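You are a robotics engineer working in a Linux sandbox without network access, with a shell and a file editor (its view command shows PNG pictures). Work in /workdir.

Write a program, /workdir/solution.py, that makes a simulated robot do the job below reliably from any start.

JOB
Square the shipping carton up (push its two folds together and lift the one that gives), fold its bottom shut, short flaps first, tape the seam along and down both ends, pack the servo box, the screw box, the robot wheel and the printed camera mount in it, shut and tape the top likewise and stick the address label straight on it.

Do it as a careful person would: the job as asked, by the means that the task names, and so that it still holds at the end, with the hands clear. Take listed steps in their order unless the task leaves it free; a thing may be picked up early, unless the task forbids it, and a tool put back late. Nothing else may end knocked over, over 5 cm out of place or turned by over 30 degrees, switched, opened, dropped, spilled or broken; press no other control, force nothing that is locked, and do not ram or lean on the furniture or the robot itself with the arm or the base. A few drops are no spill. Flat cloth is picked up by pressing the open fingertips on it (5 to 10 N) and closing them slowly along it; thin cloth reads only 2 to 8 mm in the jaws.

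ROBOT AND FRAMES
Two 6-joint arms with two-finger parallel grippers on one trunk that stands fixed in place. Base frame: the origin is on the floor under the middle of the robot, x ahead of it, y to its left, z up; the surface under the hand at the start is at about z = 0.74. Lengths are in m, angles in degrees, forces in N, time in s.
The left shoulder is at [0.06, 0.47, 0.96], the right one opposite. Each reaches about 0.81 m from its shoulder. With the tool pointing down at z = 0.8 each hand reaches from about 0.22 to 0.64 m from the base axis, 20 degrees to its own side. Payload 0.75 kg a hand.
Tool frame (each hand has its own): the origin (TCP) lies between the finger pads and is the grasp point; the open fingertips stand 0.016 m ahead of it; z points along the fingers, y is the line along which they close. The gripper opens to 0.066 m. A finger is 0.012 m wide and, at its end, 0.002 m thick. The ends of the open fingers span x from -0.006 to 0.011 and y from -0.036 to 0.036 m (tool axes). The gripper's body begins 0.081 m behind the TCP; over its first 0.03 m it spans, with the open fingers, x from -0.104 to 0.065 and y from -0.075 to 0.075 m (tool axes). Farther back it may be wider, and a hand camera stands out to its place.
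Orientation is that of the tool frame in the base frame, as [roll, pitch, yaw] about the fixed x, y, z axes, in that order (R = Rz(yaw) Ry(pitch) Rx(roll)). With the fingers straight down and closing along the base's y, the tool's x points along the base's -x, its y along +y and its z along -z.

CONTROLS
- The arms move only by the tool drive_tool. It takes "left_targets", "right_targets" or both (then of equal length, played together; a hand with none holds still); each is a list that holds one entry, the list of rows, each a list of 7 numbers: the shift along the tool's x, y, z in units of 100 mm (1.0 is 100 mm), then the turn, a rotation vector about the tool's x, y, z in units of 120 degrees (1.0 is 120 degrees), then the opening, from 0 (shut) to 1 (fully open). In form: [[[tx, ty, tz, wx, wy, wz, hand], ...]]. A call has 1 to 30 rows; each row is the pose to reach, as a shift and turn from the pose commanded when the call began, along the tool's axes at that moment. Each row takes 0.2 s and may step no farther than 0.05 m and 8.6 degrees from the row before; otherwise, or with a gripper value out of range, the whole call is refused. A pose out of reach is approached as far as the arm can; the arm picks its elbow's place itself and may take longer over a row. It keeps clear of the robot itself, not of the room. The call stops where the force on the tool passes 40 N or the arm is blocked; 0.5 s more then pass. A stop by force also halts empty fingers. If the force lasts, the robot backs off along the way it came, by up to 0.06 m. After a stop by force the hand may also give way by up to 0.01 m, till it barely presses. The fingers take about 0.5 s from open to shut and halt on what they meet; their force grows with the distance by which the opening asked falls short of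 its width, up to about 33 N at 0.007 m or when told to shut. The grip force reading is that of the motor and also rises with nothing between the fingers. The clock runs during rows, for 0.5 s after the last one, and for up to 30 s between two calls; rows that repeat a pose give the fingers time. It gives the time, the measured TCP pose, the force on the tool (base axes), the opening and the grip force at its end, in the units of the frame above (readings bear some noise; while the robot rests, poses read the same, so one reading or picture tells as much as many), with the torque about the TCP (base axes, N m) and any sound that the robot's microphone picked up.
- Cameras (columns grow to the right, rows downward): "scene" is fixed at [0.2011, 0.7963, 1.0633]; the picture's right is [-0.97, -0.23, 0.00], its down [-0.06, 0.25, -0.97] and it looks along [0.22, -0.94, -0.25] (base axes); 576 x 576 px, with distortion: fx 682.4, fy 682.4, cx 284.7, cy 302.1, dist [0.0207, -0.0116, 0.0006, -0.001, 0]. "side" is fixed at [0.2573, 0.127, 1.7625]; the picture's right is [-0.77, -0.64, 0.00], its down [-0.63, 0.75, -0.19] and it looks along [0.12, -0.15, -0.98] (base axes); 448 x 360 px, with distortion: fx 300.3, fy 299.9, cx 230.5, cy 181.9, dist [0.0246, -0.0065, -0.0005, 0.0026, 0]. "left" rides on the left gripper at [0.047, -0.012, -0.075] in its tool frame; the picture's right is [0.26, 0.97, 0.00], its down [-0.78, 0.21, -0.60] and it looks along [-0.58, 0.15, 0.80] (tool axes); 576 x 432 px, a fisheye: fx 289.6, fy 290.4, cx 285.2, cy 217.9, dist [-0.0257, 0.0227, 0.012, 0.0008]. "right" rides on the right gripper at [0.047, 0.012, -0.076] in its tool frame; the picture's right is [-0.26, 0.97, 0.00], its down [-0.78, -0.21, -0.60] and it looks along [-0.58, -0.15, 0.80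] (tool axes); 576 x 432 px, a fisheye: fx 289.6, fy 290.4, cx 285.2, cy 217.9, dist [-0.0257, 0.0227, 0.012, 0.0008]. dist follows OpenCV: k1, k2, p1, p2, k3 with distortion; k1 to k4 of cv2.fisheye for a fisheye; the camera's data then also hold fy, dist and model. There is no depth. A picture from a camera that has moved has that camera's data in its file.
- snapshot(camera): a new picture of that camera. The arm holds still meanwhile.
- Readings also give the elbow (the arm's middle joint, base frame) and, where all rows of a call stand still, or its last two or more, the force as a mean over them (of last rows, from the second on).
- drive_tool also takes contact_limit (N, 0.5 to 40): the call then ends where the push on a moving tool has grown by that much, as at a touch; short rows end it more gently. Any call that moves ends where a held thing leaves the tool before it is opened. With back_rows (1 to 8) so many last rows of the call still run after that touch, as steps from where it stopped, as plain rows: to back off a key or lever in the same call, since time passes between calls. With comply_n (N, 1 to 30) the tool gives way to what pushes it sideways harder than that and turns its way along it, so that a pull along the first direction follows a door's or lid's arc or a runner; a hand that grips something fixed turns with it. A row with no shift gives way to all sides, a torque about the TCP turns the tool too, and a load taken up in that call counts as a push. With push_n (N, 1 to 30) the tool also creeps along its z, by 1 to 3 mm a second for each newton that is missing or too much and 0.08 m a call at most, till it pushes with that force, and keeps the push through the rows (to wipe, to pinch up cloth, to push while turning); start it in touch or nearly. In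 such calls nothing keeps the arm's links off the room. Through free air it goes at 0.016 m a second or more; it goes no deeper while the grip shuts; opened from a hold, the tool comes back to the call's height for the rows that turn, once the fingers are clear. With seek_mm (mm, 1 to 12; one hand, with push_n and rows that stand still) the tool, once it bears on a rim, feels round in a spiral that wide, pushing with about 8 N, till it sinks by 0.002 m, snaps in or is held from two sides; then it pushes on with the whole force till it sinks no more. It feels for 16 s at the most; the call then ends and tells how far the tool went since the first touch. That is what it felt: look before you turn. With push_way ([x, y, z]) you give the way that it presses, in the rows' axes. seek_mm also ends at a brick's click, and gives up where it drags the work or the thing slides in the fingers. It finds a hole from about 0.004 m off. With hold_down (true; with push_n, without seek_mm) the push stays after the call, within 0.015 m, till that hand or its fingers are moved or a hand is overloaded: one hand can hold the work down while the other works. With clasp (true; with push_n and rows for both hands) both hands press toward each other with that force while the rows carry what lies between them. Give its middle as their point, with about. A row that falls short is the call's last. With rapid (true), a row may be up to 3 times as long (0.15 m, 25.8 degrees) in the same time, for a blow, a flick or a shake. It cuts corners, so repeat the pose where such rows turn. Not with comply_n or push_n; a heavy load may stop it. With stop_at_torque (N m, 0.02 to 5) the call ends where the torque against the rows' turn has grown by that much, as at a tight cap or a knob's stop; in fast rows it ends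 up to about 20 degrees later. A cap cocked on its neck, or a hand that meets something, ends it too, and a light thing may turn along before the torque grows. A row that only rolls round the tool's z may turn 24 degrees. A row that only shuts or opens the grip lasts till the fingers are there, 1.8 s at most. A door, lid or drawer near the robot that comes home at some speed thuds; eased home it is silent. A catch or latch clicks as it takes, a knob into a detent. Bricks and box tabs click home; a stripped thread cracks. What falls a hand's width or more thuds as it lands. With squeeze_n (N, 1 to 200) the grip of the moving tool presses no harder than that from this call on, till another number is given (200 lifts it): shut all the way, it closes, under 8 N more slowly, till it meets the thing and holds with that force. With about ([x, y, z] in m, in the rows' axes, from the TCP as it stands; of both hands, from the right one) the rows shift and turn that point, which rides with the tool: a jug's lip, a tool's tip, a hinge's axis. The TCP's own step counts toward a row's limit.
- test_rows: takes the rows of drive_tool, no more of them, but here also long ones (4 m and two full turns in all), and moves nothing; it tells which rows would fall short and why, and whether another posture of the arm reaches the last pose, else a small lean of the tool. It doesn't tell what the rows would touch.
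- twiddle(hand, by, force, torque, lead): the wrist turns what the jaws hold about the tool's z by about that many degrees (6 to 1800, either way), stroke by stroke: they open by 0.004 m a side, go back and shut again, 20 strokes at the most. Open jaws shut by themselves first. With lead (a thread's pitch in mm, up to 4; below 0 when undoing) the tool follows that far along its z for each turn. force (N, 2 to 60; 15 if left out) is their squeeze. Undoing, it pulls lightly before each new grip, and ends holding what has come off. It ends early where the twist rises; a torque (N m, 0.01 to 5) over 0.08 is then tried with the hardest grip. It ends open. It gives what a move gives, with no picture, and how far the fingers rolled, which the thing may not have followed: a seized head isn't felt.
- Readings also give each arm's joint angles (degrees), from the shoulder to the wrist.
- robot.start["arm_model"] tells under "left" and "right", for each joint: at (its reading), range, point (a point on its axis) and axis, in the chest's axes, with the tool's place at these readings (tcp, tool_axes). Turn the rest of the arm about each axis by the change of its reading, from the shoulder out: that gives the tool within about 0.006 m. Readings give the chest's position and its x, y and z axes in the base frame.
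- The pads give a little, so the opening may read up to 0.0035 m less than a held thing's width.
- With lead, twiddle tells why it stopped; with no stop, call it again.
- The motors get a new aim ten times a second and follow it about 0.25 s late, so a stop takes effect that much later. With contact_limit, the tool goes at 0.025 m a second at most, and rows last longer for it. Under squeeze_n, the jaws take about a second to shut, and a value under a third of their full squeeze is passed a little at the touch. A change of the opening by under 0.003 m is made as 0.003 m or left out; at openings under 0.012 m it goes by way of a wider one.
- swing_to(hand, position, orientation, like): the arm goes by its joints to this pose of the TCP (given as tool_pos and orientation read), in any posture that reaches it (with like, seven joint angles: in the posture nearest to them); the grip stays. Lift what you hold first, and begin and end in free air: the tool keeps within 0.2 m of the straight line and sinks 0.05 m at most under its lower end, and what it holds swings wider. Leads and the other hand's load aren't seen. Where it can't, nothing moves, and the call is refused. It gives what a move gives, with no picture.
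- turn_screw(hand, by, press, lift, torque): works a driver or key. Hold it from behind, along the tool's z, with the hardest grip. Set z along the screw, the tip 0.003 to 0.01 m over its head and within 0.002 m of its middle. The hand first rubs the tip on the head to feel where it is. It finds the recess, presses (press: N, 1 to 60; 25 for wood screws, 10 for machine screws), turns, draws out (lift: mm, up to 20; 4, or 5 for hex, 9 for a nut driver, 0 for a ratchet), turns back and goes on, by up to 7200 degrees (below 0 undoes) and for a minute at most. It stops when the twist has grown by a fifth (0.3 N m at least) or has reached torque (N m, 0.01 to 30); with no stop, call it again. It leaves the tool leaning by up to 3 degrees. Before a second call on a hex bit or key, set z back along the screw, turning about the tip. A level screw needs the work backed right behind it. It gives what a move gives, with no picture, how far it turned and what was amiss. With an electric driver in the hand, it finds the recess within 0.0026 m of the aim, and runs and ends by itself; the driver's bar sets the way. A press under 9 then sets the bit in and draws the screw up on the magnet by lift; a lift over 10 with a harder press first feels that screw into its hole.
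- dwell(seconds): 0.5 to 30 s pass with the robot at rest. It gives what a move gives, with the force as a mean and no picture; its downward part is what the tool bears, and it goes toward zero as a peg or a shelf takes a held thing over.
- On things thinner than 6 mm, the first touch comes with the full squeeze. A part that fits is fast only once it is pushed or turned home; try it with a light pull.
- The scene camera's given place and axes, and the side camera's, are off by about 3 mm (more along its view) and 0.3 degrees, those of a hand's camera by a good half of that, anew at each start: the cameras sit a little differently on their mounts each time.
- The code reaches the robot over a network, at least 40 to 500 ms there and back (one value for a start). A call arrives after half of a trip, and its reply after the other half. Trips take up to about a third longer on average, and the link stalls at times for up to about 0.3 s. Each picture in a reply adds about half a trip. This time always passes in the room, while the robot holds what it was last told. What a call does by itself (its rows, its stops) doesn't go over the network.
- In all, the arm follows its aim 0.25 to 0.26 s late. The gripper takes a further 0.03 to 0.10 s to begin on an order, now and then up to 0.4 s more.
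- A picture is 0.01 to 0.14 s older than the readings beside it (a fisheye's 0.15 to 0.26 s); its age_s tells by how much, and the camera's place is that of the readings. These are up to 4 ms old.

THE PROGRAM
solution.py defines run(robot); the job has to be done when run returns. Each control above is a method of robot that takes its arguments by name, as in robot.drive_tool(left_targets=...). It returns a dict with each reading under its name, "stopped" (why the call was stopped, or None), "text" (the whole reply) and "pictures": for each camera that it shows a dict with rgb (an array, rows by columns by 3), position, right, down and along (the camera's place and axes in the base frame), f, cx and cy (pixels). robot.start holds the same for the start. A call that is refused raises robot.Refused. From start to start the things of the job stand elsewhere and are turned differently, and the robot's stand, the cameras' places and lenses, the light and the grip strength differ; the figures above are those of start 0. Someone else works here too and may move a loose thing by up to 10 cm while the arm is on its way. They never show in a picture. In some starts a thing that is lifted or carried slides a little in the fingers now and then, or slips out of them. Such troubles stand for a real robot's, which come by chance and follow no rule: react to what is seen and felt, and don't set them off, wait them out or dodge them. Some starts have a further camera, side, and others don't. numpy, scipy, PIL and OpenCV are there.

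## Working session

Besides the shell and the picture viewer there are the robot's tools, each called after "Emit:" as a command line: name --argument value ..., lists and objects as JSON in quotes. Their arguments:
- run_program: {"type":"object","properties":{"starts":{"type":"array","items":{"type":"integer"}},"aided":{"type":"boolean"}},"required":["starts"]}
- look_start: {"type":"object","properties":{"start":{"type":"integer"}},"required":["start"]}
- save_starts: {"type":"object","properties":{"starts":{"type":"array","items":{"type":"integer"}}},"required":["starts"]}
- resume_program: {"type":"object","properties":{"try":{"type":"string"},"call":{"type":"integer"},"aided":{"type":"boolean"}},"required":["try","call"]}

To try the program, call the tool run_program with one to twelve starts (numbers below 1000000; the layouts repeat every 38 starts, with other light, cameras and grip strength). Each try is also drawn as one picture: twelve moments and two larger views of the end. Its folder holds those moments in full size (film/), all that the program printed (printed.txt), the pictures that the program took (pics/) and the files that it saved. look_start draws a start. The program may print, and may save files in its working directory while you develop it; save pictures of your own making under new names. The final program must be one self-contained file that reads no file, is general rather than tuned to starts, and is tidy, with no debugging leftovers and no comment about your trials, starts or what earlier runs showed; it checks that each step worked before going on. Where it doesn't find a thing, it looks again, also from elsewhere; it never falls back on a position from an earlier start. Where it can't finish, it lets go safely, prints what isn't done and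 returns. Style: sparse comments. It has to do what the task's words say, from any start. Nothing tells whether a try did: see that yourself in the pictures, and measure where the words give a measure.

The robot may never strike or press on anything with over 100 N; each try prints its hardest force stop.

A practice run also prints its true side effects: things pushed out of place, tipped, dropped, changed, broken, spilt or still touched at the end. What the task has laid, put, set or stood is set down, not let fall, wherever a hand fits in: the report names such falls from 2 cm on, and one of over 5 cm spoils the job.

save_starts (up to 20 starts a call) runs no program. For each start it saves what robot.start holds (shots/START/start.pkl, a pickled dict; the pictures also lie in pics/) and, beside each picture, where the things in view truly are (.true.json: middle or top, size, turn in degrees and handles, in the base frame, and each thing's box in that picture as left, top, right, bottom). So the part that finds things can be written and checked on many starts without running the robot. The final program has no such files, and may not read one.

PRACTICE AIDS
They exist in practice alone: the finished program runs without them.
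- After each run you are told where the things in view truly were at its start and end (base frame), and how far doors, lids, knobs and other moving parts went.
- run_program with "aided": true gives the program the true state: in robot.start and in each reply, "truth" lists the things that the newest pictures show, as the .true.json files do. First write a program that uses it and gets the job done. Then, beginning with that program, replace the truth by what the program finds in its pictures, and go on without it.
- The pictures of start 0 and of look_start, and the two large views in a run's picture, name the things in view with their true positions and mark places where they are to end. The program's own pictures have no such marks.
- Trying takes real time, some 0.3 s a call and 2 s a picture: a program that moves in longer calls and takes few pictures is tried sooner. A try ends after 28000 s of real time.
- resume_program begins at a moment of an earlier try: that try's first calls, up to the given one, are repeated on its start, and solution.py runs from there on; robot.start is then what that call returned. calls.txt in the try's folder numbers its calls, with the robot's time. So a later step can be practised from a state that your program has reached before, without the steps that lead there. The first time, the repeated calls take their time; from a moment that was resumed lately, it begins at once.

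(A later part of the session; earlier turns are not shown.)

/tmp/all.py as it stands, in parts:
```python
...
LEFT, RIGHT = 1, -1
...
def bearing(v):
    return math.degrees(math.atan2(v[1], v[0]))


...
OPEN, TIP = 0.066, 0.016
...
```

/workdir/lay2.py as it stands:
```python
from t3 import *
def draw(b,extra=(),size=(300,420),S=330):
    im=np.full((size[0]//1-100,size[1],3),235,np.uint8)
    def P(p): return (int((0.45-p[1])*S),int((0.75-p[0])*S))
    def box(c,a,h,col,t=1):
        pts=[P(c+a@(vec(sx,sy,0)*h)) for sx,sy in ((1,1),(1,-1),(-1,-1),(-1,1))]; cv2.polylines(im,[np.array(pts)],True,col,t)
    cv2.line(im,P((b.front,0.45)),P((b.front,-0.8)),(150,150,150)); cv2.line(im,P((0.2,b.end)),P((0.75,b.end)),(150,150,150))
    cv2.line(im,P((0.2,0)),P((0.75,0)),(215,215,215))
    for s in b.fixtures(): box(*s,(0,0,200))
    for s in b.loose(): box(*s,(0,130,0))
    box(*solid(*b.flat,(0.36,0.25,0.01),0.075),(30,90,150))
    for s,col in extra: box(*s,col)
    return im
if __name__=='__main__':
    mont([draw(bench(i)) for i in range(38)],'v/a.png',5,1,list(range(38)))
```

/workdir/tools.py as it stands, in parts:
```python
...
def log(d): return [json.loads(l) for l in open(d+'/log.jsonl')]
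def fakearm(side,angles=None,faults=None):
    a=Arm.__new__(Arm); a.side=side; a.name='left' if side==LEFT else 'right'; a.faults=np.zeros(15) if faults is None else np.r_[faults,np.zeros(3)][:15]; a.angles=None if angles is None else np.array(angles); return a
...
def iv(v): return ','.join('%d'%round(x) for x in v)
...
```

```bash
cd /workdir; cat src/job3.py src/job4.py src/main.py; cat src/main_dev.py exp/stand_in.py exp/r1.py
```

```text
class Job(Bench):
    def see_tube(self, guess, squares, far=0):
        """Place and squareness of the carton on its front wall."""
        for wide in (1.2, 1.45):
            shots = self.watch(vec(guess[0], guess[1], TABLE + 0.06), wide=wide)
            fit = best_fit(shots, lambda *x: lying(*x, far), [np.r_[guess[:3], square] for square in squares], np.r_[PLACE, 15])
            if fit.share > 0.55:
                return fit.x
        raise Failed('the carton is not to be seen')

    def bend(self, place, squeeze, higher):
        """Pushes the two folds together, lifts the right one and bends the walls past square, so that they stay."""
        def push(square, force):
            self.bot.move({left: [(*low, None, 0.5 * force * u)], right: [(*moved(far_fold(place, square), lift), None, -force * u)]},
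                          step=0.012, insist=2)

        left, right, u = self.left, self.right, heading(place[2])
        lean = self.opening(place[:3], 0.3) or (0, 45)
        out = unit(flat(vec(*place[:2], 0) - shoulder(LEFT)))
        brace, first = u - 0.6 * out * (out @ u), place[3] * (place[3] > 10)
        low, rising = near_fold(place, *lean), [near_fold(place, *lean, raised) for raised in (5, 10, 18, 26, 34, 42, 50)]
        starts = {left: moved(low, -0.013 * u), right: moved(far_fold(place, first), 0.013 * u)}
        self.bot.travel({left: [moved(starts[left], 0.015 * Z), low] + rising,
                         right: [moved(starts[right], 0.01 * Z), far_fold(place, 45), far_fold(place, 86)]}, self.height, 0)
        self.bot.settle(left, right)
        self.bot.move({left: [moved(starts[left], -0.005 * Z)], right: [moved(starts[right], -0.0117 * Z * (not first))]}, step=0.007)
        level = np.clip([arm.pose[0][2] - starts[arm][0][2] for arm in self.arms], -0.012, (0.005, -0.003))
        low, lift = moved(low, (level[0] - 0.001) * Z), (level[1] + 0.0077 + higher) * Z * (not first)
        self.bot.move({right: [moved(starts[right], lift - 0.004 * u)]})
        self.bot.settle(right, within=0.0006, tries=3)
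        for force in (0, 4, 8):
            push(first, force)
        if not first:
            for square, force in [(0, 12), (3.5, 12)] + [(7.5, force) for force in np.arange(12, squeeze + 1, 3.5)]:
                push(square, force)
        for square in (10, 14, 19, 25, 32, 40, 50, 62, 74, 86):
            if square > first:
                push(square, np.interp(square, (10, 35, 86), (12 if first else squeeze, 10, 8)))
            span = norm(right.pose[0] + TIP * right.pose[1][:, 2] - left.pose[0] - TIP * left.pose[1][:, 2])
            if square == 32 and not first and span > 0.359:
                for square in (20, 10, 0):
                    push(square, 6)
                break
        else:
            self.bot.move({left: [(*moved(pose, 0.003 * u), None, 8 * brace) for pose in rising]}, step=0.012, insist=2)
            self.bot.wait(6)
            self.bot.move({left: [(*pose, None, 2 * brace) for pose in rising[::-1] + [moved(low, 0.004 * Z)]]}, step=0.015, insist=2)
        self.bot.move({arm: [(None, None, None, FREE), moved(arm.goal, way + 0.02 * Z), moved(arm.goal, way + 0.08 * Z)]
                       for arm, way in ((left, -0.03 * u), (right, 0.05 * u * (square > 40) + 0.005 * u))}, step=0.015, insist=2)

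    def square_up(self):
        for squeeze, higher in ((22.5, 0), (22.5, 0.001), (26, 0), (26, -0.001), (26, 0.002)):
            if self.tube[3] < 10:
                self.flat, self.height = self.tube[:3], 0.9
                self.lay_out()
                self.tube = np.r_[self.flat, 0]
            self.height = 0.96
            self.bend(self.tube, squeeze, higher)
            self.tube = self.see_tube(self.tube, (85, 2, 40))
            if self.tube[3] > 76:
                return
        raise Failed('the carton does not stay square')

    def see_box(self, *guesses):
        """Place, squareness and flaps of the standing carton."""
        model, sigma = functools.partial(standing, self.depth), np.r_[PLACE, 5, [20] * 4]
        for wide in (1.15, 1.4):
            shots = self.watch(vec(*guesses[0][:2], TABLE + self.depth + 0.04), wide=wide)
            fit = best_fit(shots, model, guesses, sigma)
            other = swung(shots, model, fit.x)
            wrong = np.abs(other - fit.x) > 25
            if wrong[4::2].any() or wrong.any() and max(fit.x[4::2]) < 30:
                fit = Fit(shots, lambda x: [model(*x)], np.where(wrong, other, fit.x), sigma, (9, 6, 4, 3))
            if fit.share > 0.55:
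                self.box = fit.x
                return shots
        raise Failed('the carton is not to be seen')

    def stand(self, depth):
        """Takes the lying carton by its upper flap and stands it with that end up."""
        arm, u = self.left, heading(self.tube[2])
        path = standing_up(arm, self.tube + np.r_[(WIDE * cos(self.tube[3]) * u)[:2], 0, 0], self.site, depth)
        before = moved(path[0], -0.042 * heading(self.tube[2] + 90))
        self.rest(self.right)
        self.bot.travel({arm: [moved(before, 0.03 * Z), before] + path}, 1.0, 0.045)
        self.bot.move({arm: [before]})
        self.bot.settle(arm)
        self.bot.move({arm: [path[0]]}, step=0.02)
        self.bot.grip(arm, 0, squeeze_n=200)
        self.bot.move({arm: [moved(pose, 0.002 * Z) for pose in path[1:]] + path[-1:]}, step=0.02, insist=1)
        self.bot.settle(arm, within=0.005, tries=1)
        self.bot.grip(arm, 0.045)
        self.bot.move({arm: [hover(path[-1], 0.06)]}, step=0.03)
        self.depth, self.height = depth, TABLE + depth + 0.18
        self.see_box(np.r_[self.site, 90, 0, 0, 0, 0])

    def rim(self):
        """The middle of the carton's upper end, the way along its seam and the way across."""
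        x, y, yaw = self.box[:3]
        return vec(x, y, TABLE + self.depth + TALL / 2), heading(yaw), heading(yaw + 90)

    def flaps(self, *angles):
        return np.r_[self.box[:4], angles]

    def follow(self, paths, step):
        for k in range(len(paths[self.left])):
            self.bot.move({arm: path[k:k + 1] for arm, path in paths.items()}, step=step, insist=1)
            for arm in self.arms:
                arm.correct(0.5)

    def fold_short(self):
        """Both hands push the short flaps in against each other, off the middle by as much as squares the carton."""
        def at(arm, inward, height, dip, gap=0.03, force=0.0):
            way, aside = u * arm.side, np.clip((90 - self.box[3]) * 0.002, -0.024, 0.024) * arm.side
            spot = top - (LONG / 2 - inward + abs(aside * cos(self.box[3]))) * way + height * Z - (0.01 + aside) * w
            return (*by_pad(spot, bearing(way), dip, gap), force * unit(height * way - inward * Z))

        top, u, w = self.rim()
        arc = ((-0.035, 0.1, 60), (-0.03, 0.056, 68), (-0.006, 0.056, 68), (0.004, 0.055, 68, 0.03, 1), (0.013, 0.053, 68, 0.03, 2),
               (0.022, 0.049, 68, 0.03, 3), (0.032, 0.041, 66, 0.03, 3), (0.041, 0.027, 58, 0.024, 4), (0.045, 0.01, 50, 0.015, 4),
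               (0.043, -0.01, 45, 0.015, 4), (0.038, -0.024, 45, 0.015, 4))
        paths = {arm: max(([at(arm, inward, height, min(dip, steep), *more) for inward, height, dip, *more in arc] for steep in (68, 62, 56, 50)),
                          key=lambda path: min(arm.ease(path), 8)) for arm in self.arms}
        self.bot.travel(paths, self.height, 0.03)
        paths = {arm: path[1:] for arm, path in paths.items()}
        self.follow(paths, 0.012)
        self.bot.wait(3)
        self.bot.move({arm: [at(arm, 0.03, 0.03, 48, 0.015), at(arm, -0.01, 0.1, 55, 0.015)] for arm in self.arms}, step=0.025, insist=1)

    def crease(self, end, gap):
        """Pinches a short flap against its wall, so that it stays level."""
        def at(opening, height=-0.024):
            tip = top + end * u * (0.108 - min(opening, 0.03) / 2) + height * Z + 0.0016 * (90 - dip) * w
            return (*by_tip(tip, pointing(self.box[2] + 90, dip)), opening)

        arm, (top, u, w) = self.right, self.rim()
        for dip in (90, 82, 74, 66):
            if arm.ease([at(OPEN, 0.1), at(OPEN)]) > 8:
                break
        self.bot.travel({arm: [at(OPEN, 0.1), at(OPEN)]}, self.height, OPEN)
        self.bot.move({arm: [at(OPEN, 0.035)]})
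        self.bot.settle(arm, within=0.003, tries=1)
        self.bot.move({arm: [(*at(OPEN), -3 * Z)]}, step=0.015)
        self.bot.move({arm: [at(opening) for opening in (0.045, 0.045, 0.03, 0.03, 0.02, 0.02, gap, gap)]}, insist=4)
        self.bot.wait(3)
        self.bot.move({arm: [(*at(0.03), FREE), at(OPEN), at(OPEN), at(OPEN, 0.03), at(OPEN, 0.1)]}, step=0.03, insist=4)

    def at_long(self, arm, inward, height, force=0.0):
        """The left hand at the near flap, the right hand at the far one, with the inner finger at a place from the hinge."""
        top, u, w = self.rim()
        way = w * arm.side
        tip = top - (0.113 - inward) * way + (height + 0.004) * Z + np.interp(inward, (0.005, 0.025), (0.02, 0.004)) * u * arm.side
        return (*by_tip(tip, pointing(bearing(u * arm.side), 50 - 5 * arm.side)), OPEN, force * unit(height * way - inward * Z))

    def bend_long(self, starts, arc, leave):
        """Turns both long flaps at once along an arc (angle, radius, torque)."""
        paths = {arm: [self.at_long(arm, r * sin(a), r * cos(a), torque / r) for a, r, torque in arc] for arm in self.arms}
        starts = dict(zip(self.arms, starts))
        self.bot.travel({arm: [self.at_long(arm, starts[arm], 0.11)] + path for arm, path in paths.items()}, self.height, OPEN)
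        self.bot.move({arm: [self.at_long(arm, starts[arm], 0.05)] for arm in self.arms}, step=0.03)
        self.bot.settle(*self.arms, within=0.003, tries=1)
        self.follow(paths, 0.015)
        self.bot.wait(6)
        self.bot.move({arm: [self.at_long(arm, *spot) for spot in leave] for arm in self.arms}, step=0.02, insist=1)

    def fold_long(self):
        arc = ((-25, 0.054, 0), (-10, 0.052, 0.1), (5, 0.052, 0.15), (18, 0.052, 0.22), (30, 0.05, 0.33), (42, 0.048, 0.42), (55, 0.045, 0.44),
               (68, 0.042, 0.38), (82, 0.04, 0.4), (92, 0.04, 0.5))
        self.bend_long([min(-0.02, -0.015 + 0.075 * sin(flap)) for flap in self.box[4::2]],
                       [point for point in arc if point[0] > min(*self.box[4::2], 0) - 5], ((0.04, 0.03), (0.025, 0.06), (0, 0.11)))

    def spread(self):
        """Bends the long flaps outwards, so that a hand fits between them."""
        for more in (0, 8, 16):
            if max(self.box[4::2]) < -22:
                return
            arc = ((5, 0.055, 0), (-8, 0.055, -0.15), (-22, 0.054, -0.25), (-36, 0.052, -0.35), (-48, 0.05, -0.4), (-56 - more, 0.048, -0.42))
            self.bend_long([0.02 + 0.075 * sin(flap) for flap in self.box[4::2]], arc, ((-0.02, 0.05), (-0.01, 0.11)))
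            self.see_box(self.flaps(-32, 0, -32, 0), self.box)
        if max(self.box[4::2]) > -15:
            raise Failed('the long flaps do not stay spread')

    def fold(self):
        """Folds the upper end shut, short flaps first."""
        for gap, enough in ((0.012, 88), (0.012, 88), (0.009, 87), (0.009, 85), (0.009, 80)):
            if min(self.box[5::2]) > enough:
                break
            if min(self.box[5::2]) < 55:
                self.fold_short()
                self.see_box(self.flaps(self.box[4], 66, self.box[6], 66), self.box)
            self.rest(self.left)
            for end, flap in zip((1, -1), self.box[5::2]):
                if 55 < flap <= enough:
                    self.crease(end, gap)
            self.see_box(self.flaps(self.box[4], 89, self.box[6], 89), self.box)
        else:
            raise Failed('the short flaps do not stay down')
        for _ in range(3):
            self.fold_long()
            self.see_box(self.flaps(53, 89, 53, 89), self.box)
            if min(self.box[4::2]) > 38:
                return
        raise Failed('the long flaps do not stay folded')


def run(robot):
    job = Job(robot)
    steps = [('finding the things', job.survey), ('squaring the carton up', job.square_up),
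             ('standing it bottom up', lambda: job.stand(ON_FLAPS)), ('folding the bottom', job.fold), ('taping the bottom', job.seal),
             ('laying it over', job.tip_over), ('standing it upright', lambda: job.stand(ON_BOTTOM)), ('packing', job.pack),
             ('folding the top', job.fold), ('taping the top', job.seal), ('sticking the label on', job.stick_label)]
    troubles = []
    while steps and len(troubles) < 3:
        try:
            steps[0][1]()
            steps, troubles = steps[1:], []
        except (Failed, robot.Refused) as trouble:
            troubles.append(trouble)
        if troubles or not steps:
            try:
                job.let_go()
            except (Failed, robot.Refused) as trouble:
                print('The hands may not be clear:', trouble)
    if steps:
        print('Not done: %s (%s)' % (', '.join(name for name, _ in steps), troubles[0]))


def _wrap(cls, name, after=None):
    old = getattr(cls, name)
    def new(self, *a, **k):
        r = old(self, *a, **k)
        say(name, *(after(self, r, *a) if after else ()))
        return r
    setattr(cls, name, new)


_best_fit = best_fit
def best_fit(*a, **k):
    f = _best_fit(*a, **k)
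    say('fit', iv(f.x * np.r_[1000, 1000, np.ones(len(f.x) - 2)]), 'share %.2f' % f.share, *state())
    return f


_move = Robot.move
def _moved(self, ways, *a, **k):
    r = _move(self, ways, *a, **k)
    self.moved = list(ways)
    if self.heard.strip() and not self.loud: say('~', self.heard.strip()[7:], gun_state(JOB).split('ro')[-1])
    if getattr(self, 'loud', False) and not k.get('spin') == 8: hands('')
    return r
Robot.move = _moved


def stages(job, todo, ck=None):
    import traceback
    if ck: restore(job, '/workdir/runs/%s/ck_%s.pkl' % ck)
    for name, step in todo:
        for k in range(TRIES):
            try:
                step()
                mark(job, name)
                break
            except Exception as e:
                say('FAILED', repr(e), *[l.strip() for l in traceback.format_exc().split('\n') if 'line' in l][-4:] * (not isinstance(e, Failed) or 'reach [' in repr(e)))
                if k + 1 < TRIES and isinstance(e, Failed): job.let_go()
                else: return print('FAILED', repr(e))
    job.let_go()


TRIES = 1


def true_rim(job):
    top, u, w = job.rim(); c = truth().get('shipping carton')
    if not c: return top, u, w
    u = heading(c['yaw']) * np.sign(heading(c['yaw']) @ u); w = np.cross(Z, u); f = np.array(c['centre'])
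    return f + w * 0.0769 * np.sign((top - f) @ w) + TALL / 2 * Z, u, w


def gun_state(job):
    from scipy.optimize import least_squares
    g = truth().get('red tape gun')
    if not g or not job.right.weight: return ''
    p, R = job.right.pose
    c, h, H = np.array(g['centre']), np.array(g['handles'][0]), np.column_stack([Z, Y, -X])
    def held(x):
        G = R @ turn(Y, x[2]) @ turn(X, x[3]) @ H
        return p - G @ (GUN_GRIP + vec(x[0], 0, x[1])) + R[:, 1] * x[4], G
    def res(x):
        o, G = held(x)
        return np.r_[(o - c) / 0.001, (o + G @ vec(-0.094, -0.018, 0) - h) / 0.001, x / vec(0.02, 0.02, 20, 20, 0.003)]
    G = held(least_squares(res, np.zeros(5), x_scale=[0.01, 0.01, 5, 5, 0.01]).x)[1]
    ro = c + G @ vec(0.141, -0.05, 0); top, u, w = true_rim(job); B = np.column_stack([u, w, Z]); g = B.T @ G
    return 'n %s/%s ro %s phi %.0f/%.0f' % (iv(R.T @ (ro - p) * 1000), iv(job.right.nose * 1000), iv((ro - top - 0.003 * Z) @ B * 1000), math.degrees(math.atan2(-g[2, 0], -g[0, 0])), math.degrees(math.asin(g[2, 2])))


_hands = hands
def hands(tag=''):
    _hands(tag + ' ' + (gun_state(JOB) if 'JOB' in globals() else ''))
_jinit = Job.__init__
def _jstart(self, robot):
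    _jinit(self, robot)
    global JOB
    JOB = self
Job.__init__ = _jstart
for _n in ('fold_short', 'crease', 'fold_long', 'hold_shut', 'take_gun', 'lay_gun', 'tape', 'stand', 'spread', 'tip_over'):
    _wrap(Job, _n, lambda s, r, *a: state())
_wrap(Job, 'lower', lambda s, r, *a: (a[0], r, iv(s.right.short * 1000), *state()))
_least = least_tape
def least_tape(*a):
    r = _least(*a); say('least_tape %.2f' % r); return r
_tape = Job.tape
def _taping(self):
    truth(['scene']); r = _tape(self); truth(['scene']); return r
Job.tape = _taping
_see_roller = Job.see_roller
def _sr(self, *a):
    r = _see_roller(self, *a)
    if not r: say('NO ROLLER', a)
    truth(['scene'] * 0)
    return r
Job.see_roller = _sr
def label_state():
    T = truth(['scene']); l, c = T.get('address label'), T.get('shipping carton')
    if not l or not c: return (l and iv(np.array(l['centre']) * 1000),)
    top, u, w = true_rim(JOB)
    return 'label', iv((np.array(l['centre']) - top) @ np.column_stack([u, w, Z]) * 1000), 'yaw %.0f' % wrap(l['yaw'] - c['yaw'] - 90, 180), l['foot_top_z']
for _n in ('take_label', 'lay_label', 'smooth_label'):
    _wrap(Job, _n, lambda s, r, *a: (r, *label_state()))
for _n in ('bend', 'drag', 'nudge', 'search'):
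    _wrap(Job, _n, lambda s, r, *a: ())
def item_state(s, r, arm, name, grasp, *a):
    t = truth().get(name.replace('camera', 'printed camera'))
    return arm.name[0], name[:5], r, grasp[:2], iv(s.items[name] * (1000, 1000, 1)), t and iv(np.array(t['centre']) * 1000)
for _n in ('pick', 'shift'):
    _wrap(Job, _n, item_state)


def loud(on):
    BOT.loud = on


def todo(job, first, last):
    steps = [('survey', job.survey), ('square', job.square_up), ('stood', lambda: job.stand(ON_FLAPS)), ('folded', job.fold), ('sealed', job.seal),
             ('tipped', job.tip_over), ('upright', lambda: job.stand(ON_BOTTOM)), ('packed', job.pack), ('folded2', job.fold), ('sealed2', job.seal), ('label', job.stick_label)]
    names = [n for n, _ in steps]
    return steps[names.index(first):names.index(last) + 1]


def resync(job, robot, run, name):
    restore(job, '/workdir/runs/%s/ck_%s.pkl' % (run, name))
    BOT.last.update({k: v for k, v in robot.start.items() if k != 'pictures'})
    for a in job.arms:
        a.read(robot.start); a.opening = a.gap; a.rest()
    for a in job.arms:
        job.bot.swing(a, a.q)


def run(robot):
    job = Job(robot)
    stages(job, todo(job, 'survey', 'label'))
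```

```bash
cd /workdir; cat s.sh sm.py ck.py b.sh mk.sh; sed -n 1,93p src/dbg.py; grep -n "^def " tools.py; ls runs | tail -12
```

```text
#!/bin/bash
# s.sh RUN START [from-mark] : compact say.txt
f=/workdir/runs/$(printf %03d $1)_start$2/say.txt
if [ -n "$3" ]; then sed -n "/MARK $3\$/,\$p" $f; else cat $f; fi | sed 's/share //; s/ lbf=90//; s/ rbf=90//; s/ bbf=90//; s/ fbf=90//' | awk '{ if ($3=="~") {$1="";$2="";$3=""; printf "%s;", $0; t=1} else {if (t) print ""; t=0; print} }' | tr -s ' ' | cut -c1-${W:-260}
import sys,re,glob,collections
from tools import runs
for d in runs(int(sys.argv[1])):
    out=[]; c=collections.Counter()
    for l in open(d+'/say.txt'):
        w=l.split()
        if len(w)<3: continue
        if w[2]=='MARK':
            out.append(w[3]+'@'+w[0]+''.join(' %s%d'%(k,v) for k,v in c.items() if v>{'tape':2,'crease':2,'fold_long':1,'fold_short':1,'lower':4,'bend':1,'STOP':1,'pick':99}.get(k,0))); c.clear()
        elif w[2] in ('tape','crease','fold_long','fold_short','STOP','SHORT','lower','bend','NO','drag','nudge','search'): c[w[2]]+=1
        elif w[2]=='FAILED': out.append(str(dict(c))+' '+' '.join(w)[:260]); c.clear()
        elif w[2]=='smooth_label': out.append(' '.join(w[5:8]))
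    print(d.split('start')[-1]+':',', '.join(o for o in out if ' ' in o or o.startswith('label')))
import sys,re
d='/workdir/runs/%03d_start%s/'%(int(sys.argv[1]),sys.argv[2])
calls=[l.split() for l in open(d+'calls.txt')]
for l in open(d+'say.txt'):
    if 'MARK' in l:
        t=float(l.split()[0]); c=[k for k in calls if float(k[1])<=t+0.51]
        print(l.split()[-1],l.split()[1],c[-1][0],c[-1][1],end=' | ')
#!/bin/bash
# b.sh exp/x.py : dev build
cd /workdir; ./mk.sh kin cam bot see shapes scene room plan $(ls src/job*.py) dbg main_dev "$@"
#!/bin/bash
# mk.sh file... : builds solution.py from parts (bare names are src/NAME.py)
cd /workdir; : > solution.py
for f in "$@"; do if [ -f "$f" ]; then cat "$f"; else cat src/$f.py; fi >> solution.py; done
python3 -m py_compile solution.py


import json as _json, pickle as _pickle, os as _os, time as _time
np.set_printoptions(precision=4, suppress=True, linewidth=200)
_init, _take = Robot.__init__, Robot.take


class _Api:
    def __init__(self, robot, bot):
        self._r, self._bot = robot, bot

    def __getattr__(self, name):
        return getattr(self._r, name)

    def snapshot(self, camera):
        reply = self._r.snapshot(camera=camera)
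        _note(self._bot, reply)
        return reply


def _note(self, reply):
    self.last.update({k: v for k, v in reply.items() if k != 'pictures'})
    self.calls += 1
    with open('log.jsonl', 'a') as f:
        f.write(_json.dumps({'n': self.calls, 't': self.last['time_s'], 'heard': self.heard.strip(), 'stopped': reply.get('stopped'), 'truth': reply.get('truth'), 'pic': list(reply.get('pictures') or ()),
                             'white': {a.name: list(map(float, a.white)) for a in self.arms if a.white is not None}, 'tag': getattr(self, 'tag', ''),
                             **{a.name: {'angles': a.angles.tolist(), 'faults': a.faults.tolist(), 'aim': a.aim.tolist(), 'short': a.short.tolist(), 'gap': a.gap, 'force': a.force.tolist(), 'grip': self.last[a.name + '_gripper_force']} for a in self.arms}}) + '\n')


def _start(self, robot):
    self.last, self.calls = {k: v for k, v in robot.start.items() if k != 'pictures'}, 0
    _init(self, robot)
    self.api = _Api(robot, self)
    self.loud = 0
    global BOT
    BOT = self


def _keep(self, reply):
    r = _take(self, reply)
    _note(self, reply)
    if reply.get('stopped'): say('STOP', str(reply['stopped'])[:90])
    elif re.search('reach|short|clear', reply['text']): say('SHORT', *[l[:200] for l in reply['text'].split('\n') if re.search('reach|short|clear', l)])
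    return r


Robot.__init__, Robot.take = _start, _keep


def truth(cams=()):
    for c in cams:
        BOT.api.snapshot(camera=c)
    return {t['name'].replace('shipping carton ', ''): t for t in BOT.last.get('truth') or []}


def say(*a):
    with open('say.txt', 'a') as f:
        print('%.0f #%d' % (BOT.last['time_s'], BOT.calls), *a, file=f)


def mm(v):
    return (np.asarray(v) * 1000).round().astype(int)


def mark(job, name):
    arms = {a.name: dict(vars(a)) for a in job.arms}
    own = {k: v for k, v in vars(job).items() if k not in ('bot', 'left', 'right', 'arms', 'held')}
    _pickle.dump((arms, own, BOT.calls, BOT.last), open('ck_%s.pkl' % name, 'wb'))
    say('MARK', name)


def restore(job, path):
    arms, own, BOT.calls, BOT.last = _pickle.load(open(path, 'rb'))
    for a in job.arms:
        vars(a).update(arms[a.name])
    vars(job).update(own)


def state():
    T = truth()
    c = T.get('shipping carton')
    return (c and '(%s %.0f)' % (iv(np.array(c['centre']) * 1000), c['yaw']), ' '.join('%s=%.0f' % (''.join(w[0] for w in k.split()), t['now']) for k, t in sorted(T.items()) if 'now' in t and abs(t['now']) > 1.5 and k not in ('back wall', 'right wall')))


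def hands(tag=''):
    c, parts = state()
    say(tag, *('%s %s F %s g%.0f' % (a.name[0], iv(a.short * 1000), iv(a.force), a.gap * 1000) for a in getattr(BOT, 'moved', BOT.arms)[-1 if BOT.loud == 1 else 0:]),
        *((c, parts) if (c, parts) != getattr(BOT, 'said', 0) else ()), BOT.heard.strip()[7:])
    BOT.said = c, parts


def iv(v):
    return ','.join('%d' % round(x) for x in v)
5:def mm(v): return (np.asarray(v)*1000).round().astype(int)
6:def mont(files, out='v/a.png', cols=3, scale=1.0, labels=None):
16:def loadpic(f):
18:def runs(n):
20:def last(): return max(int(os.path.basename(d).split('_')[0]) for d in glob.glob('/workdir/runs/*'))
21:def log(d): return [json.loads(l) for l in open(d+'/log.jsonl')]
22:def fakearm(side,angles=None,faults=None):
24:def picfiles(d): return [f for f in sorted(glob.glob(d+'/pics/*.png'),key=lambda f:int(os.path.basename(f).split('_')[0])) if not os.path.basename(f).startswith('000')]
25:def shots(d,arms=None,sel=None):
35:def things(js):
40:def pics(d,cams=('',),out='v/a.png',cols=4,scale=0.7,sel=None,crop=None):
46:def ik(side,p,R): return [(q.round(0),round(margin(q))) for q in inverse(side,p,R)]
47:def unroll(s,box,depth,pitch=0.001):
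56:def job_from(run,name):
61:def iv(v): return ','.join('%d'%round(x) for x in v)
62:def trace(d,lo,hi,side='right'):
67:def guntrace(d,lo,hi):
82:def wire(s,faces,col=(0,255,0),im=None):
066_start5
067_start5
068_start5
069_start5
070_start0
070_start1
070_start2
070_start3
070_start37
070_start4
070_start6
070_start7
```

```bash
cd /workdir; W=150 ./s.sh 70 0 | head -40; echo; W=150 ./s.sh 70 37 | grep -A1 -B1 "drag" | head -30; cat src/shapes.py
```

```text
17 #14 MARK survey
26 #20 pick l robot True (0, 90) 390,154,0 392,154,792
32 #24 shift l robot True (0, 90) 320,220,0 319,220,751
43 #31 pick l camer True (270, 54) 398,67,87 398,67,795
54 #36 shift l camer True (270, 54) 500,240,0 502,238,757
60 #40 fit 427,-117,-117 0.97 (427,-120,742 -117) lw=2
75 #47 fit 389,-110,-113 0.93 (390,-112,742 -113) lw=2
75 #47 drag
76 #50 fit 390,-110,-113 0.95 (390,-112,742 -113) lw=2
90 #57 fit 382,-107,-110 0.95 (382,-110,742 -110) lw=2
90 #57 drag
92 #60 fit 382,-107,-110 0.96 (382,-110,742 -110) lw=2
106 #67 fit 382,-106,-110 0.97 (382,-109,742 -109) lw=2
106 #67 drag
108 #70 fit 382,-106,-110 0.96 (382,-109,742 -109) lw=2
122 #77 fit 381,-106,-109 0.96 (382,-108,742 -109) lw=2
122 #77 drag
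124 #80 fit 381,-106,-109 0.96 (382,-108,742 -109) lw=2
138 #87 fit 381,-105,-109 0.96 (381,-108,742 -109) lw=2
138 #87 drag
140 #90 fit 381,-105,-109 0.97 (381,-108,742 -109) lw=2
154 #97 fit 380,-105,-108 0.96 (381,-107,742 -108) lw=2
154 #97 drag
154 #97 FAILED Failed('the flat carton could not be brought within reach')

111 #66 fit 310,-52,-23 0.96 (302,-48,742 -23) lw=2
111 #66 drag
113 #69 fit 310,-51,-23 0.94 (302,-48,742 -23) lw=2
130 #76 fit 305,-38,-35 0.92 (298,-34,742 -35) lw=2
130 #76 drag
132 #79 fit 306,-37,-35 0.93 (298,-34,742 -35) lw=2
149 #86 fit 310,-35,-40 0.92 (303,-31,742 -40) lw=2
149 #86 drag
152 #89 fit 312,-34,-41 0.91 (303,-31,742 -40) lw=2
167 #96 fit 314,-33,-45 0.89 (307,-29,742 -44) lw=2
167 #96 drag
169 #99 fit 316,-32,-45 0.90 (307,-29,742 -44) lw=2
185 #106 fit 317,-34,-48 0.87 (309,-30,742 -48) lw=2
185 #106 drag
187 #109 fit 318,-33,-48 0.90 (309,-30,742 -48) lw=2
203 #116 fit 317,-32,-50 0.85 (309,-28,742 -50) lw=2
203 #116 drag
203 #116 FAILED Failed('the flat carton could not be brought within reach')


# -------------------------------------------------------------- the things

LONG, WIDE, TALL, FLAP, CARD = 0.21, 0.15, 0.101, 0.0755, 0.0035
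ITEMS = {'servo box': ('blue', vec(0.068, 0.046, 0.028)), 'screw box': ('green', vec(0.056, 0.040, 0.032)),
         'robot wheel': ('orange', vec(0.053, 0.053, 0.022)), 'camera mount': ('yellow', vec(0.048, 0.036, 0.035))}
LABEL, LABEL_Z, LABEL_ASIDE = vec(0.114, 0.076), 0.815, 0.032
GUN_Z = TABLE + 0.029
ON_FLAPS, ON_BOTTOM = 0.126, 0.054
GUN_GRIP, ROLLER = vec(-0.085, -0.018, 0), vec(0, -0.032, 0.233)


def carton(origin, axes, square=90.0, near=(0, 0, 0, 0), far=(0, 0, 0, 0)):
    """Walls, then the flaps at +z (near) and at -z (far), each in the order -y, +x, +y, -x; z runs through the tube."""
    slope = heading(square)
    corner = -(LONG * X + WIDE * slope) / 2
    walls, flaps = [], {1: [], -1: []}
    for i, (way, length) in enumerate(((X, LONG), (slope, WIDE), (-X, LONG), (-slope, WIDE))):
        out = vec(way[1], -way[0], 0)
        high = TALL / 2 - 0.004 * (i % 2)
        lap = CARD * sin(square)
        walls.append([corner + CARD * out - lap * way - high * Z, (length + 2 * lap) * way, 2 * high * Z])
        for end, angles in ((1, near), (-1, far)):
            c, s = cos(angles[i]), sin(angles[i])
            flaps[end].append([corner + CARD * 0.75 * (out * c + end * Z * s) + 0.002 * way + end * high * Z,
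                               (length - 0.004) * way, FLAP * (end * Z * c - out * s)])
        corner = corner + length * way
    faces = np.array(walls + flaps[1] + flaps[-1]) @ axes.T
    faces[:, 0] += origin
    return faces


def lying(x, y, yaw, square=2.0, far=0):
    """The tube on its front wall, whose middle is at x, y."""
    u = heading(yaw)
    centre = vec(x, y, TABLE + CARD) + WIDE / 2 * (u * cos(square) + Z * sin(square))
    return 'card', carton(centre, np.column_stack([u, Z, np.cross(u, Z)]), square, far=[far] * 4)


def standing(depth, x, y, yaw, square, *flaps):
    """The tube on end, with its middle at a depth over the table."""
    return 'card', carton(vec(x, y, TABLE + depth), turn(Z, yaw), square, flaps, [90 * (depth < ON_FLAPS)] * 4)


def item(name, x, y, yaw):
    colour, size = ITEMS[name]
    axes = turn(Z, yaw)
    if colour != 'yellow':
        return colour, block(vec(x, y, TABLE + size[2] / 2), axes, size)
    u, w = axes.T[:2] * size[:2, None]
    corner = vec(x, y, TABLE + 0.002) - (u + w) / 2
    return colour, np.array([[corner, u, w]] + [[corner + k * u + 0.2 * w, 0.6 * w, 0.03 * Z] for k in (0, 1)])


def label(x, y, yaw, z=LABEL_Z):
    u, w = turn(Z, yaw).T[:2] * LABEL[:, None]
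    return 'pale', np.array([[vec(x, y, z) - (u + w) / 2, u, w]])


def held_label(x, y, yaw, z):
    """The label drooping from its pinched end, whose middle is at x, y, z."""
    across = LABEL[1] * heading(yaw + 90)
    corner, faces = vec(x, y, z) - across / 2, []
    for dip in (22, 33, 37):
        faces.append([corner, LABEL[0] / 3 * slant(heading(yaw), dip), across])
        corner = corner + faces[-1][1]
    return 'pale', np.array(faces)


def handle(x, y, yaw):
    axes = turn(Z, yaw)
    return 'red', block(vec(x, y, GUN_Z) + axes @ vec(-0.0915, -0.018, 0), axes, (0.123, 0.02, 0.033))
```

```bash
cd /workdir; ls runs/070_start0 old | head -30; grep -l "def drag" runs/*/solution.py old/* 2>/dev/null | tail -30 | tr '\n' ' '; cat t5.py t3.py
```

```text
old:
chk.py
src1
tools.py

runs/070_start0:
calls.txt
ck_survey.pkl
film
film.png
log.jsonl
pics
printed.txt
say.txt
solution.py
runs/055_start5/solution.py runs/056_start5/solution.py runs/057_start2/solution.py runs/058_start1/solution.py runs/058_start2/solution.py runs/058_start5/solution.py runs/059_start5/solution.py runs/060_start1/solution.py runs/061_start1/solution.py runs/062_start1/solution.py runs/062_start2/solution.py runs/062_start5/solution.py runs/063_start1/solution.py runs/063_start2/solution.py runs/063_start24/solution.py runs/063_start5/solution.py runs/064_start5/solution.py runs/065_start5/solution.py runs/066_start5/solution.py runs/067_start5/solution.py runs/068_start5/solution.py runs/069_start5/solution.py runs/070_start0/solution.py runs/070_start1/solution.py runs/070_start2/solution.py runs/070_start3/solution.py runs/070_start37/solution.py runs/070_start4/solution.py runs/070_start6/solution.py runs/070_start7/solution.py from lay2 import *
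ims=[]
SEL=[int(k) for k in sys.argv[1:]] or range(38)
for i in SEL:
    b=bench(i,Job); b.choose_site(); b.body=[solid(*b.flat,(0.366,0.252,0.01),WIDE/2)]; t=time.time(); moves=[]
    def shift(arm,name,grasp,target): b.items[name]=target; moves.append(arm.name); len(SEL)<3 and print(name,target)
    b.bot=type('B',(),dict(travel=lambda s,p,*a:None,settle=lambda *a:None,move=lambda s,w,**k:setattr(b,'path',list(w.values())[0])))()
    def search(name): p=b.path; b.items[name]=b.items[name]+np.r_[0.06*unit(p[1][0]-p[0][0])[:2],20]; moves.append('n')
    b.search=search; b.height=0.9; b.shift=shift; b.rest=lambda *a:None
    g=b.flat
    try:
        g=b.choose_flat(); b.make_room(g); res=''
    except Failed as e: res=str(e)
    print(i,''.join(m[0] for m in moves),res[:14],end='| ')
    ims.append(draw(b,[(solid(*g,(0.36,0.25,0.01),0.075),(200,0,0)),(solid(*b.site,(0.21,0.15,0.01)),(200,0,200))]))
mont(ims,'v/a.png',4,1.0,list(SEL))
import os; os.environ['PARTS']='ALL'
from tools import *
import time
LAY=pickle.load(open('layouts.pkl','rb'))
def bench(i,cls=None):
    r=LAY[i]; b=(cls or Bench).__new__(cls or Bench); b.left,b.right=b.arms=fakearm(LEFT),fakearm(RIGHT)
    b.flat=r['flat']; b.label=r['address label']; b.items={n:r[n] for n in ITEMS}
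    C=b.flat[:2]+0.255*heading(b.flat[2])[:2]
    b.gun=r.get('red tape gun',vec(0.46,flat_print(b.flat)[:,1].min()-0.09,5)); b.front,b.end=r.get('rims',(0.225 if min(p[0] for p in b.items.values())<0.315 else 0.275,max(0.24,max(p[1] for p in b.items.values())+0.06)))
    return b
if __name__=='__main__':
  for i in range(38):
    b=bench(i); t=time.time(); b.choose_site()
    try: p=b.choose_flat()
    except Failed: print(i,'none',b.site); continue
    print(i,b.site[:2].round(3),b.flat.round(2),'->',p.round(2) if p is not b.flat else 'ok',b.opening(p,0.6),'%.1f'%(time.time()-t))
```

```bash
cd /workdir; sed -n '/def drag/,/def lay_out/p' runs/063_start2/solution.py; sed -n '/^def pressing/,/^$/p' runs/063_start2/solution.py; grep -h -B1 -A0 "drag" runs/06[23]_start*/say.txt runs/058*/say.txt | head -20; python3 t3.py | grep -v " ok " | sed 's/  */ /g'
```

```text
    def drag(self, goal):
        """Presses on the flat carton and slides it: with both hands, or with the right alone to bring it within reach."""
        def places(lead):
            return [self.flat + (goal - self.flat) * (t, t, t ** lead) for t in np.linspace(0, 1, 7)]

        def presses(arm, way, spots):
            paths = (pressing(arm.side, way, vec(*spot, 0), dip) for dip in (75, 65, 55, 48) for spot in spots)
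            return next((path for path in paths if self.grade(arm, [moved(path[0], 0.06 * Z)] + path[::3], 0, self.fixtures() + self.loose()) > 0.8), None)

        way = max(map(places, (1, 2, 0.5)), key=lambda way: min(min(clearance(flat_print(p), self.fixtures()), 0.02) for p in way[2:]))
        left = presses(self.left, way, ((-0.07, 0), (-0.07, -0.04), (-0.08, -0.08), (-0.08, -0.105)))
        if left:
            paths = {self.left: left, self.right: presses(self.right, way, ((0.21, 0), (0.18, 0), (0.16, -0.04), (0.16, 0.04)))}
        else:
            way = [np.r_[self.flat[:2] + (goal - self.flat)[:2] * t - WIDE / 2 * (heading(self.flat[2]) - heading(goal[2]))[:2] * t, self.flat[2]]
                   for t in np.linspace(0, 1, 7)]
            paths = {self.right: presses(self.right, way, ((WIDE / 2, 0), (WIDE / 2 + 0.03, 0)))}
            self.rest(self.left)
        if None in paths.values():
            raise Failed('the flat carton is out of reach')
        self.bot.travel({arm: [moved(path[0], 0.02 * Z)] + path for arm, path in paths.items()}, self.height, 0)
        self.bot.move({arm: [path[0], (None, None, None, -6 * Z)] + [(*pose, None, 2.5 * unit(pose[0] - before[0]) - 6 * Z)
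                                                                    for before, pose in zip(path, path[1:])]
                       for arm, path in paths.items()}, step=0.012, insist=2)
        self.bot.move({arm: [(*arm.pose, None, FREE), moved(arm.pose, 0.05 * Z)] for arm in paths}, step=0.025, insist=1)
        self.see_flat(way[-1])

    def lay_out(self):
def pressing(side, places, spot, dip):
    """Shut fingers that press on one spot of the flat carton at each of its places."""
    tips = [vec(place[0], place[1], TABLE + 0.009) + turn(Z, place[2]) @ spot for place in places]
    azimuth = bearing(tips[0] + tips[-1] - 2 * shoulder(side))
    return [edge_on(tip, azimuth, dip, azimuth - 90 * side) for tip in tips]

0 [ 0.35 -0.14] [ 0.43 -0.12 -117. ] -> [ 0.36 -0.1 -95. ] (0, 55) 0.4
2 [ 0.375 -0.14 ] [ 0.46 -0.22 -112. ] -> [ 0.38 -0.21 -80. ] (0, 45) 1.6
3 [ 0.35 -0.14] [ 0.46 -0.1 -109. ] -> [ 0.42 -0.07 -100. ] (0, 55) 0.2
4 [ 0.35 -0.14] [ 0.43 0. -92. ] -> [ 0.42 -0.01 -95. ] (0, 55) 0.2
6 [ 0.38 -0.14] [ 0.46 -0.09 -97. ] -> [ 0.44 -0.09 -90. ] (0, 55) 0.1
7 [ 0.35 -0.14] [ 0.4 -0.15 -68. ] -> [ 0.41 -0.09 -70. ] (-24, 55) 0.2
8 [ 0.375 -0.14 ] [ 0.52 -0.25 -123. ] -> [ 0.41 -0.15 -85. ] (0, 55) 0.7
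9 [ 0.35 -0.14] [ 0.41 -0.14 -111. ] -> [ 0.39 -0.13 -95. ] (0, 55) 0.2
10 [ 0.35 -0.14] [ 0.42 -0.22 -90. ] -> [ 0.36 -0.18 -85. ] (0, 55) 0.4
12 [ 0.38 -0.14] [ 0.42 -0.16 -90. ] -> [ 0.42 -0.15 -80. ] (0, 55) 0.2
13 [ 0.375 -0.14 ] [ 0.55 -0.18 -101. ] -> [ 0.41 -0.13 -90. ] (0, 55) 0.4
14 [ 0.35 -0.14] [ 0.38 -0.06 -115. ] -> [ 0.38 -0.07 -95. ] (0, 55) 0.2
16 [ 0.35 -0.14] [ 0.39 -0.17 -108. ] -> [ 0.36 -0.15 -95. ] (0, 55) 0.3
17 [ 0.375 -0.14 ] [ 0.4 -0.25 -68. ] -> [ 0.38 -0.19 -70. ] (-12, 45) 0.1
18 [ 0.35 -0.155] [ 0.44 -0.2 -106. ] -> [ 0.36 -0.24 -85. ] (0, 35) 3.1
20 [ 0.375 -0.14 ] [ 0.42 -0.19 -77. ] -> [ 0.38 -0.18 -85. ] (0, 55) 0.2
21 [ 0.375 -0.14 ] [ 0.46 -0.2 -91. ] -> [ 0.38 -0.18 -85. ] (0, 55) 0.3
22 [ 0.375 -0.14 ] [ 0.46 -0.18 -90. ] -> [ 0.41 -0.13 -90. ] (0, 55) 0.2
24 none [ 0.375 -0.24 -82. ]
26 [ 0.375 -0.14 ] [ 0.52 -0.12 -90. ] -> [ 0.44 -0.07 -95. ] (0, 55) 0.2
27 [ 0.35 -0.14] [ 0.4 -0.15 -106. ] -> [ 0.36 -0.15 -95. ] (0, 55) 0.3
28 [ 0.375 -0.14 ] [ 0.49 -0.22 -81. ] -> [ 0.42 -0.15 -70. ] (-12, 55) 0.4
29 [ 0.375 -0.14 ] [ 0.52 -0.13 -95. ] -> [ 0.45 -0.1 -70. ] (-12, 55) 0.3
30 [ 0.35 -0.14] [ 0.42 -0.22 -90. ] -> [ 0.36 -0.18 -85. ] (0, 55) 0.4
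33 [ 0.35 -0.14] [ 0.41 -0.17 -105. ] -> [ 0.39 -0.13 -95. ] (0, 55) 0.3
34 [ 0.375 -0.14 ] [ 0.45 -0.08 -82. ] -> [ 0.38 -0.07 -85. ] (-12, 55) 0.3
36 [ 0.35 -0.14] [ 0.42 -0.22 -90. ] -> [ 0.36 -0.18 -85. ] (0, 55) 0.4
37 [ 0.375 -0.14 ] [ 0.36 -0.12 -5. ] -> [ 0.39 0. -65. ] (-24, 55) 0.2
```

```bash
cd /workdir; sed -n 62,66p tools.py; python3 - <<'E'
from tools import *
d='runs/070_start0'
L=log(d)
for l in L[40:56]:
    r=l['right']; a=fakearm(RIGHT,np.array(r['angles']),np.array(r['faults'])); p,R=a.pose
    c=[t for t in l['truth'] or [] if t['name']=='shipping carton']
    print(l['n'],round(l['t']),iv((p+TIP*R[:,2])*1000),'az %.0f'%bearing(R[:,1]),'short',iv(np.array(r['short'])*1000),'F',iv(r['force']),c and (iv(np.array(c[0]['centre'])*1000),round(c[0]['yaw'])))
E
grep -h -i "drag\|pressing" runs/047*/printed.txt runs/04[89]*/say.txt runs/05*/say.txt | head
```

```text
def trace(d,lo,hi,side='right'):
    for j in log(d):
        if lo<=j['n']<=hi and not j['pic']:
            a=fakearm(LEFT if side=='left' else RIGHT,j[side]['angles'],j[side]['faults']); p,R=a.pose
            print(j['n'],iv(p*1000),'q',iv(a.angles),'aim',iv(j[side]['aim']),'sh',iv(np.array(j[side]['short'])*1000),'F',iv(j[side]['force']),'g%.0f'%(j[side]['gap']*1000),j['heard'][7:],j['stopped'] and 'STOP' or '')
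41 63 302,-263,957 az 131 short 0,1,1 F 0,-1,2 ('427,-120,742', -117)
42 66 391,-185,770 az 121 short 1,1,-1 F 1,0,3 ('427,-120,742', -117)
43 70 352,-177,751 az 143 short 2,-2,-2 F 6,2,4 ('390,-112,742', -113)
44 71 352,-176,802 az 143 short 0,-1,-1 F 0,0,-5 ('390,-112,742', -113)
45 75 267,-264,957 az 135 short 2,1,1 F 4,4,0 ('390,-112,742', -113)
46 75 267,-264,957 az 135 short 2,1,1 F 4,4,0 ('390,-112,742', -113)
47 75 267,-264,957 az 135 short 2,1,1 F 4,4,0 ('390,-112,742', -113)
48 76 275,-262,958 az 134 short -1,0,0 F -4,-3,-2 ('390,-112,742', -113)
49 76 275,-262,958 az 134 short -1,0,0 F -4,-3,-2 ('390,-112,742', -113)
50 76 275,-262,958 az 134 short -1,0,0 F -4,-3,-2 ('390,-112,742', -113)
51 80 276,-262,958 az 134 short -1,0,-1 F -2,-4,0 ('390,-112,742', -113)
52 82 363,-182,770 az 125 short -2,2,-1 F 2,1,2 ('390,-112,742', -113)
53 86 353,-180,751 az 143 short 0,1,-2 F 4,0,7 ('382,-110,742', -110)
54 87 354,-179,801 az 143 short -1,-1,-1 F 0,0,-5 ('382,-110,742', -110)
55 90 269,-265,957 az 135 short 0,1,1 F 5,3,0 ('382,-110,742', -110)
56 90 269,-265,957 az 135 short 0,1,1 F 5,3,0 ('382,-110,742', -110)
```

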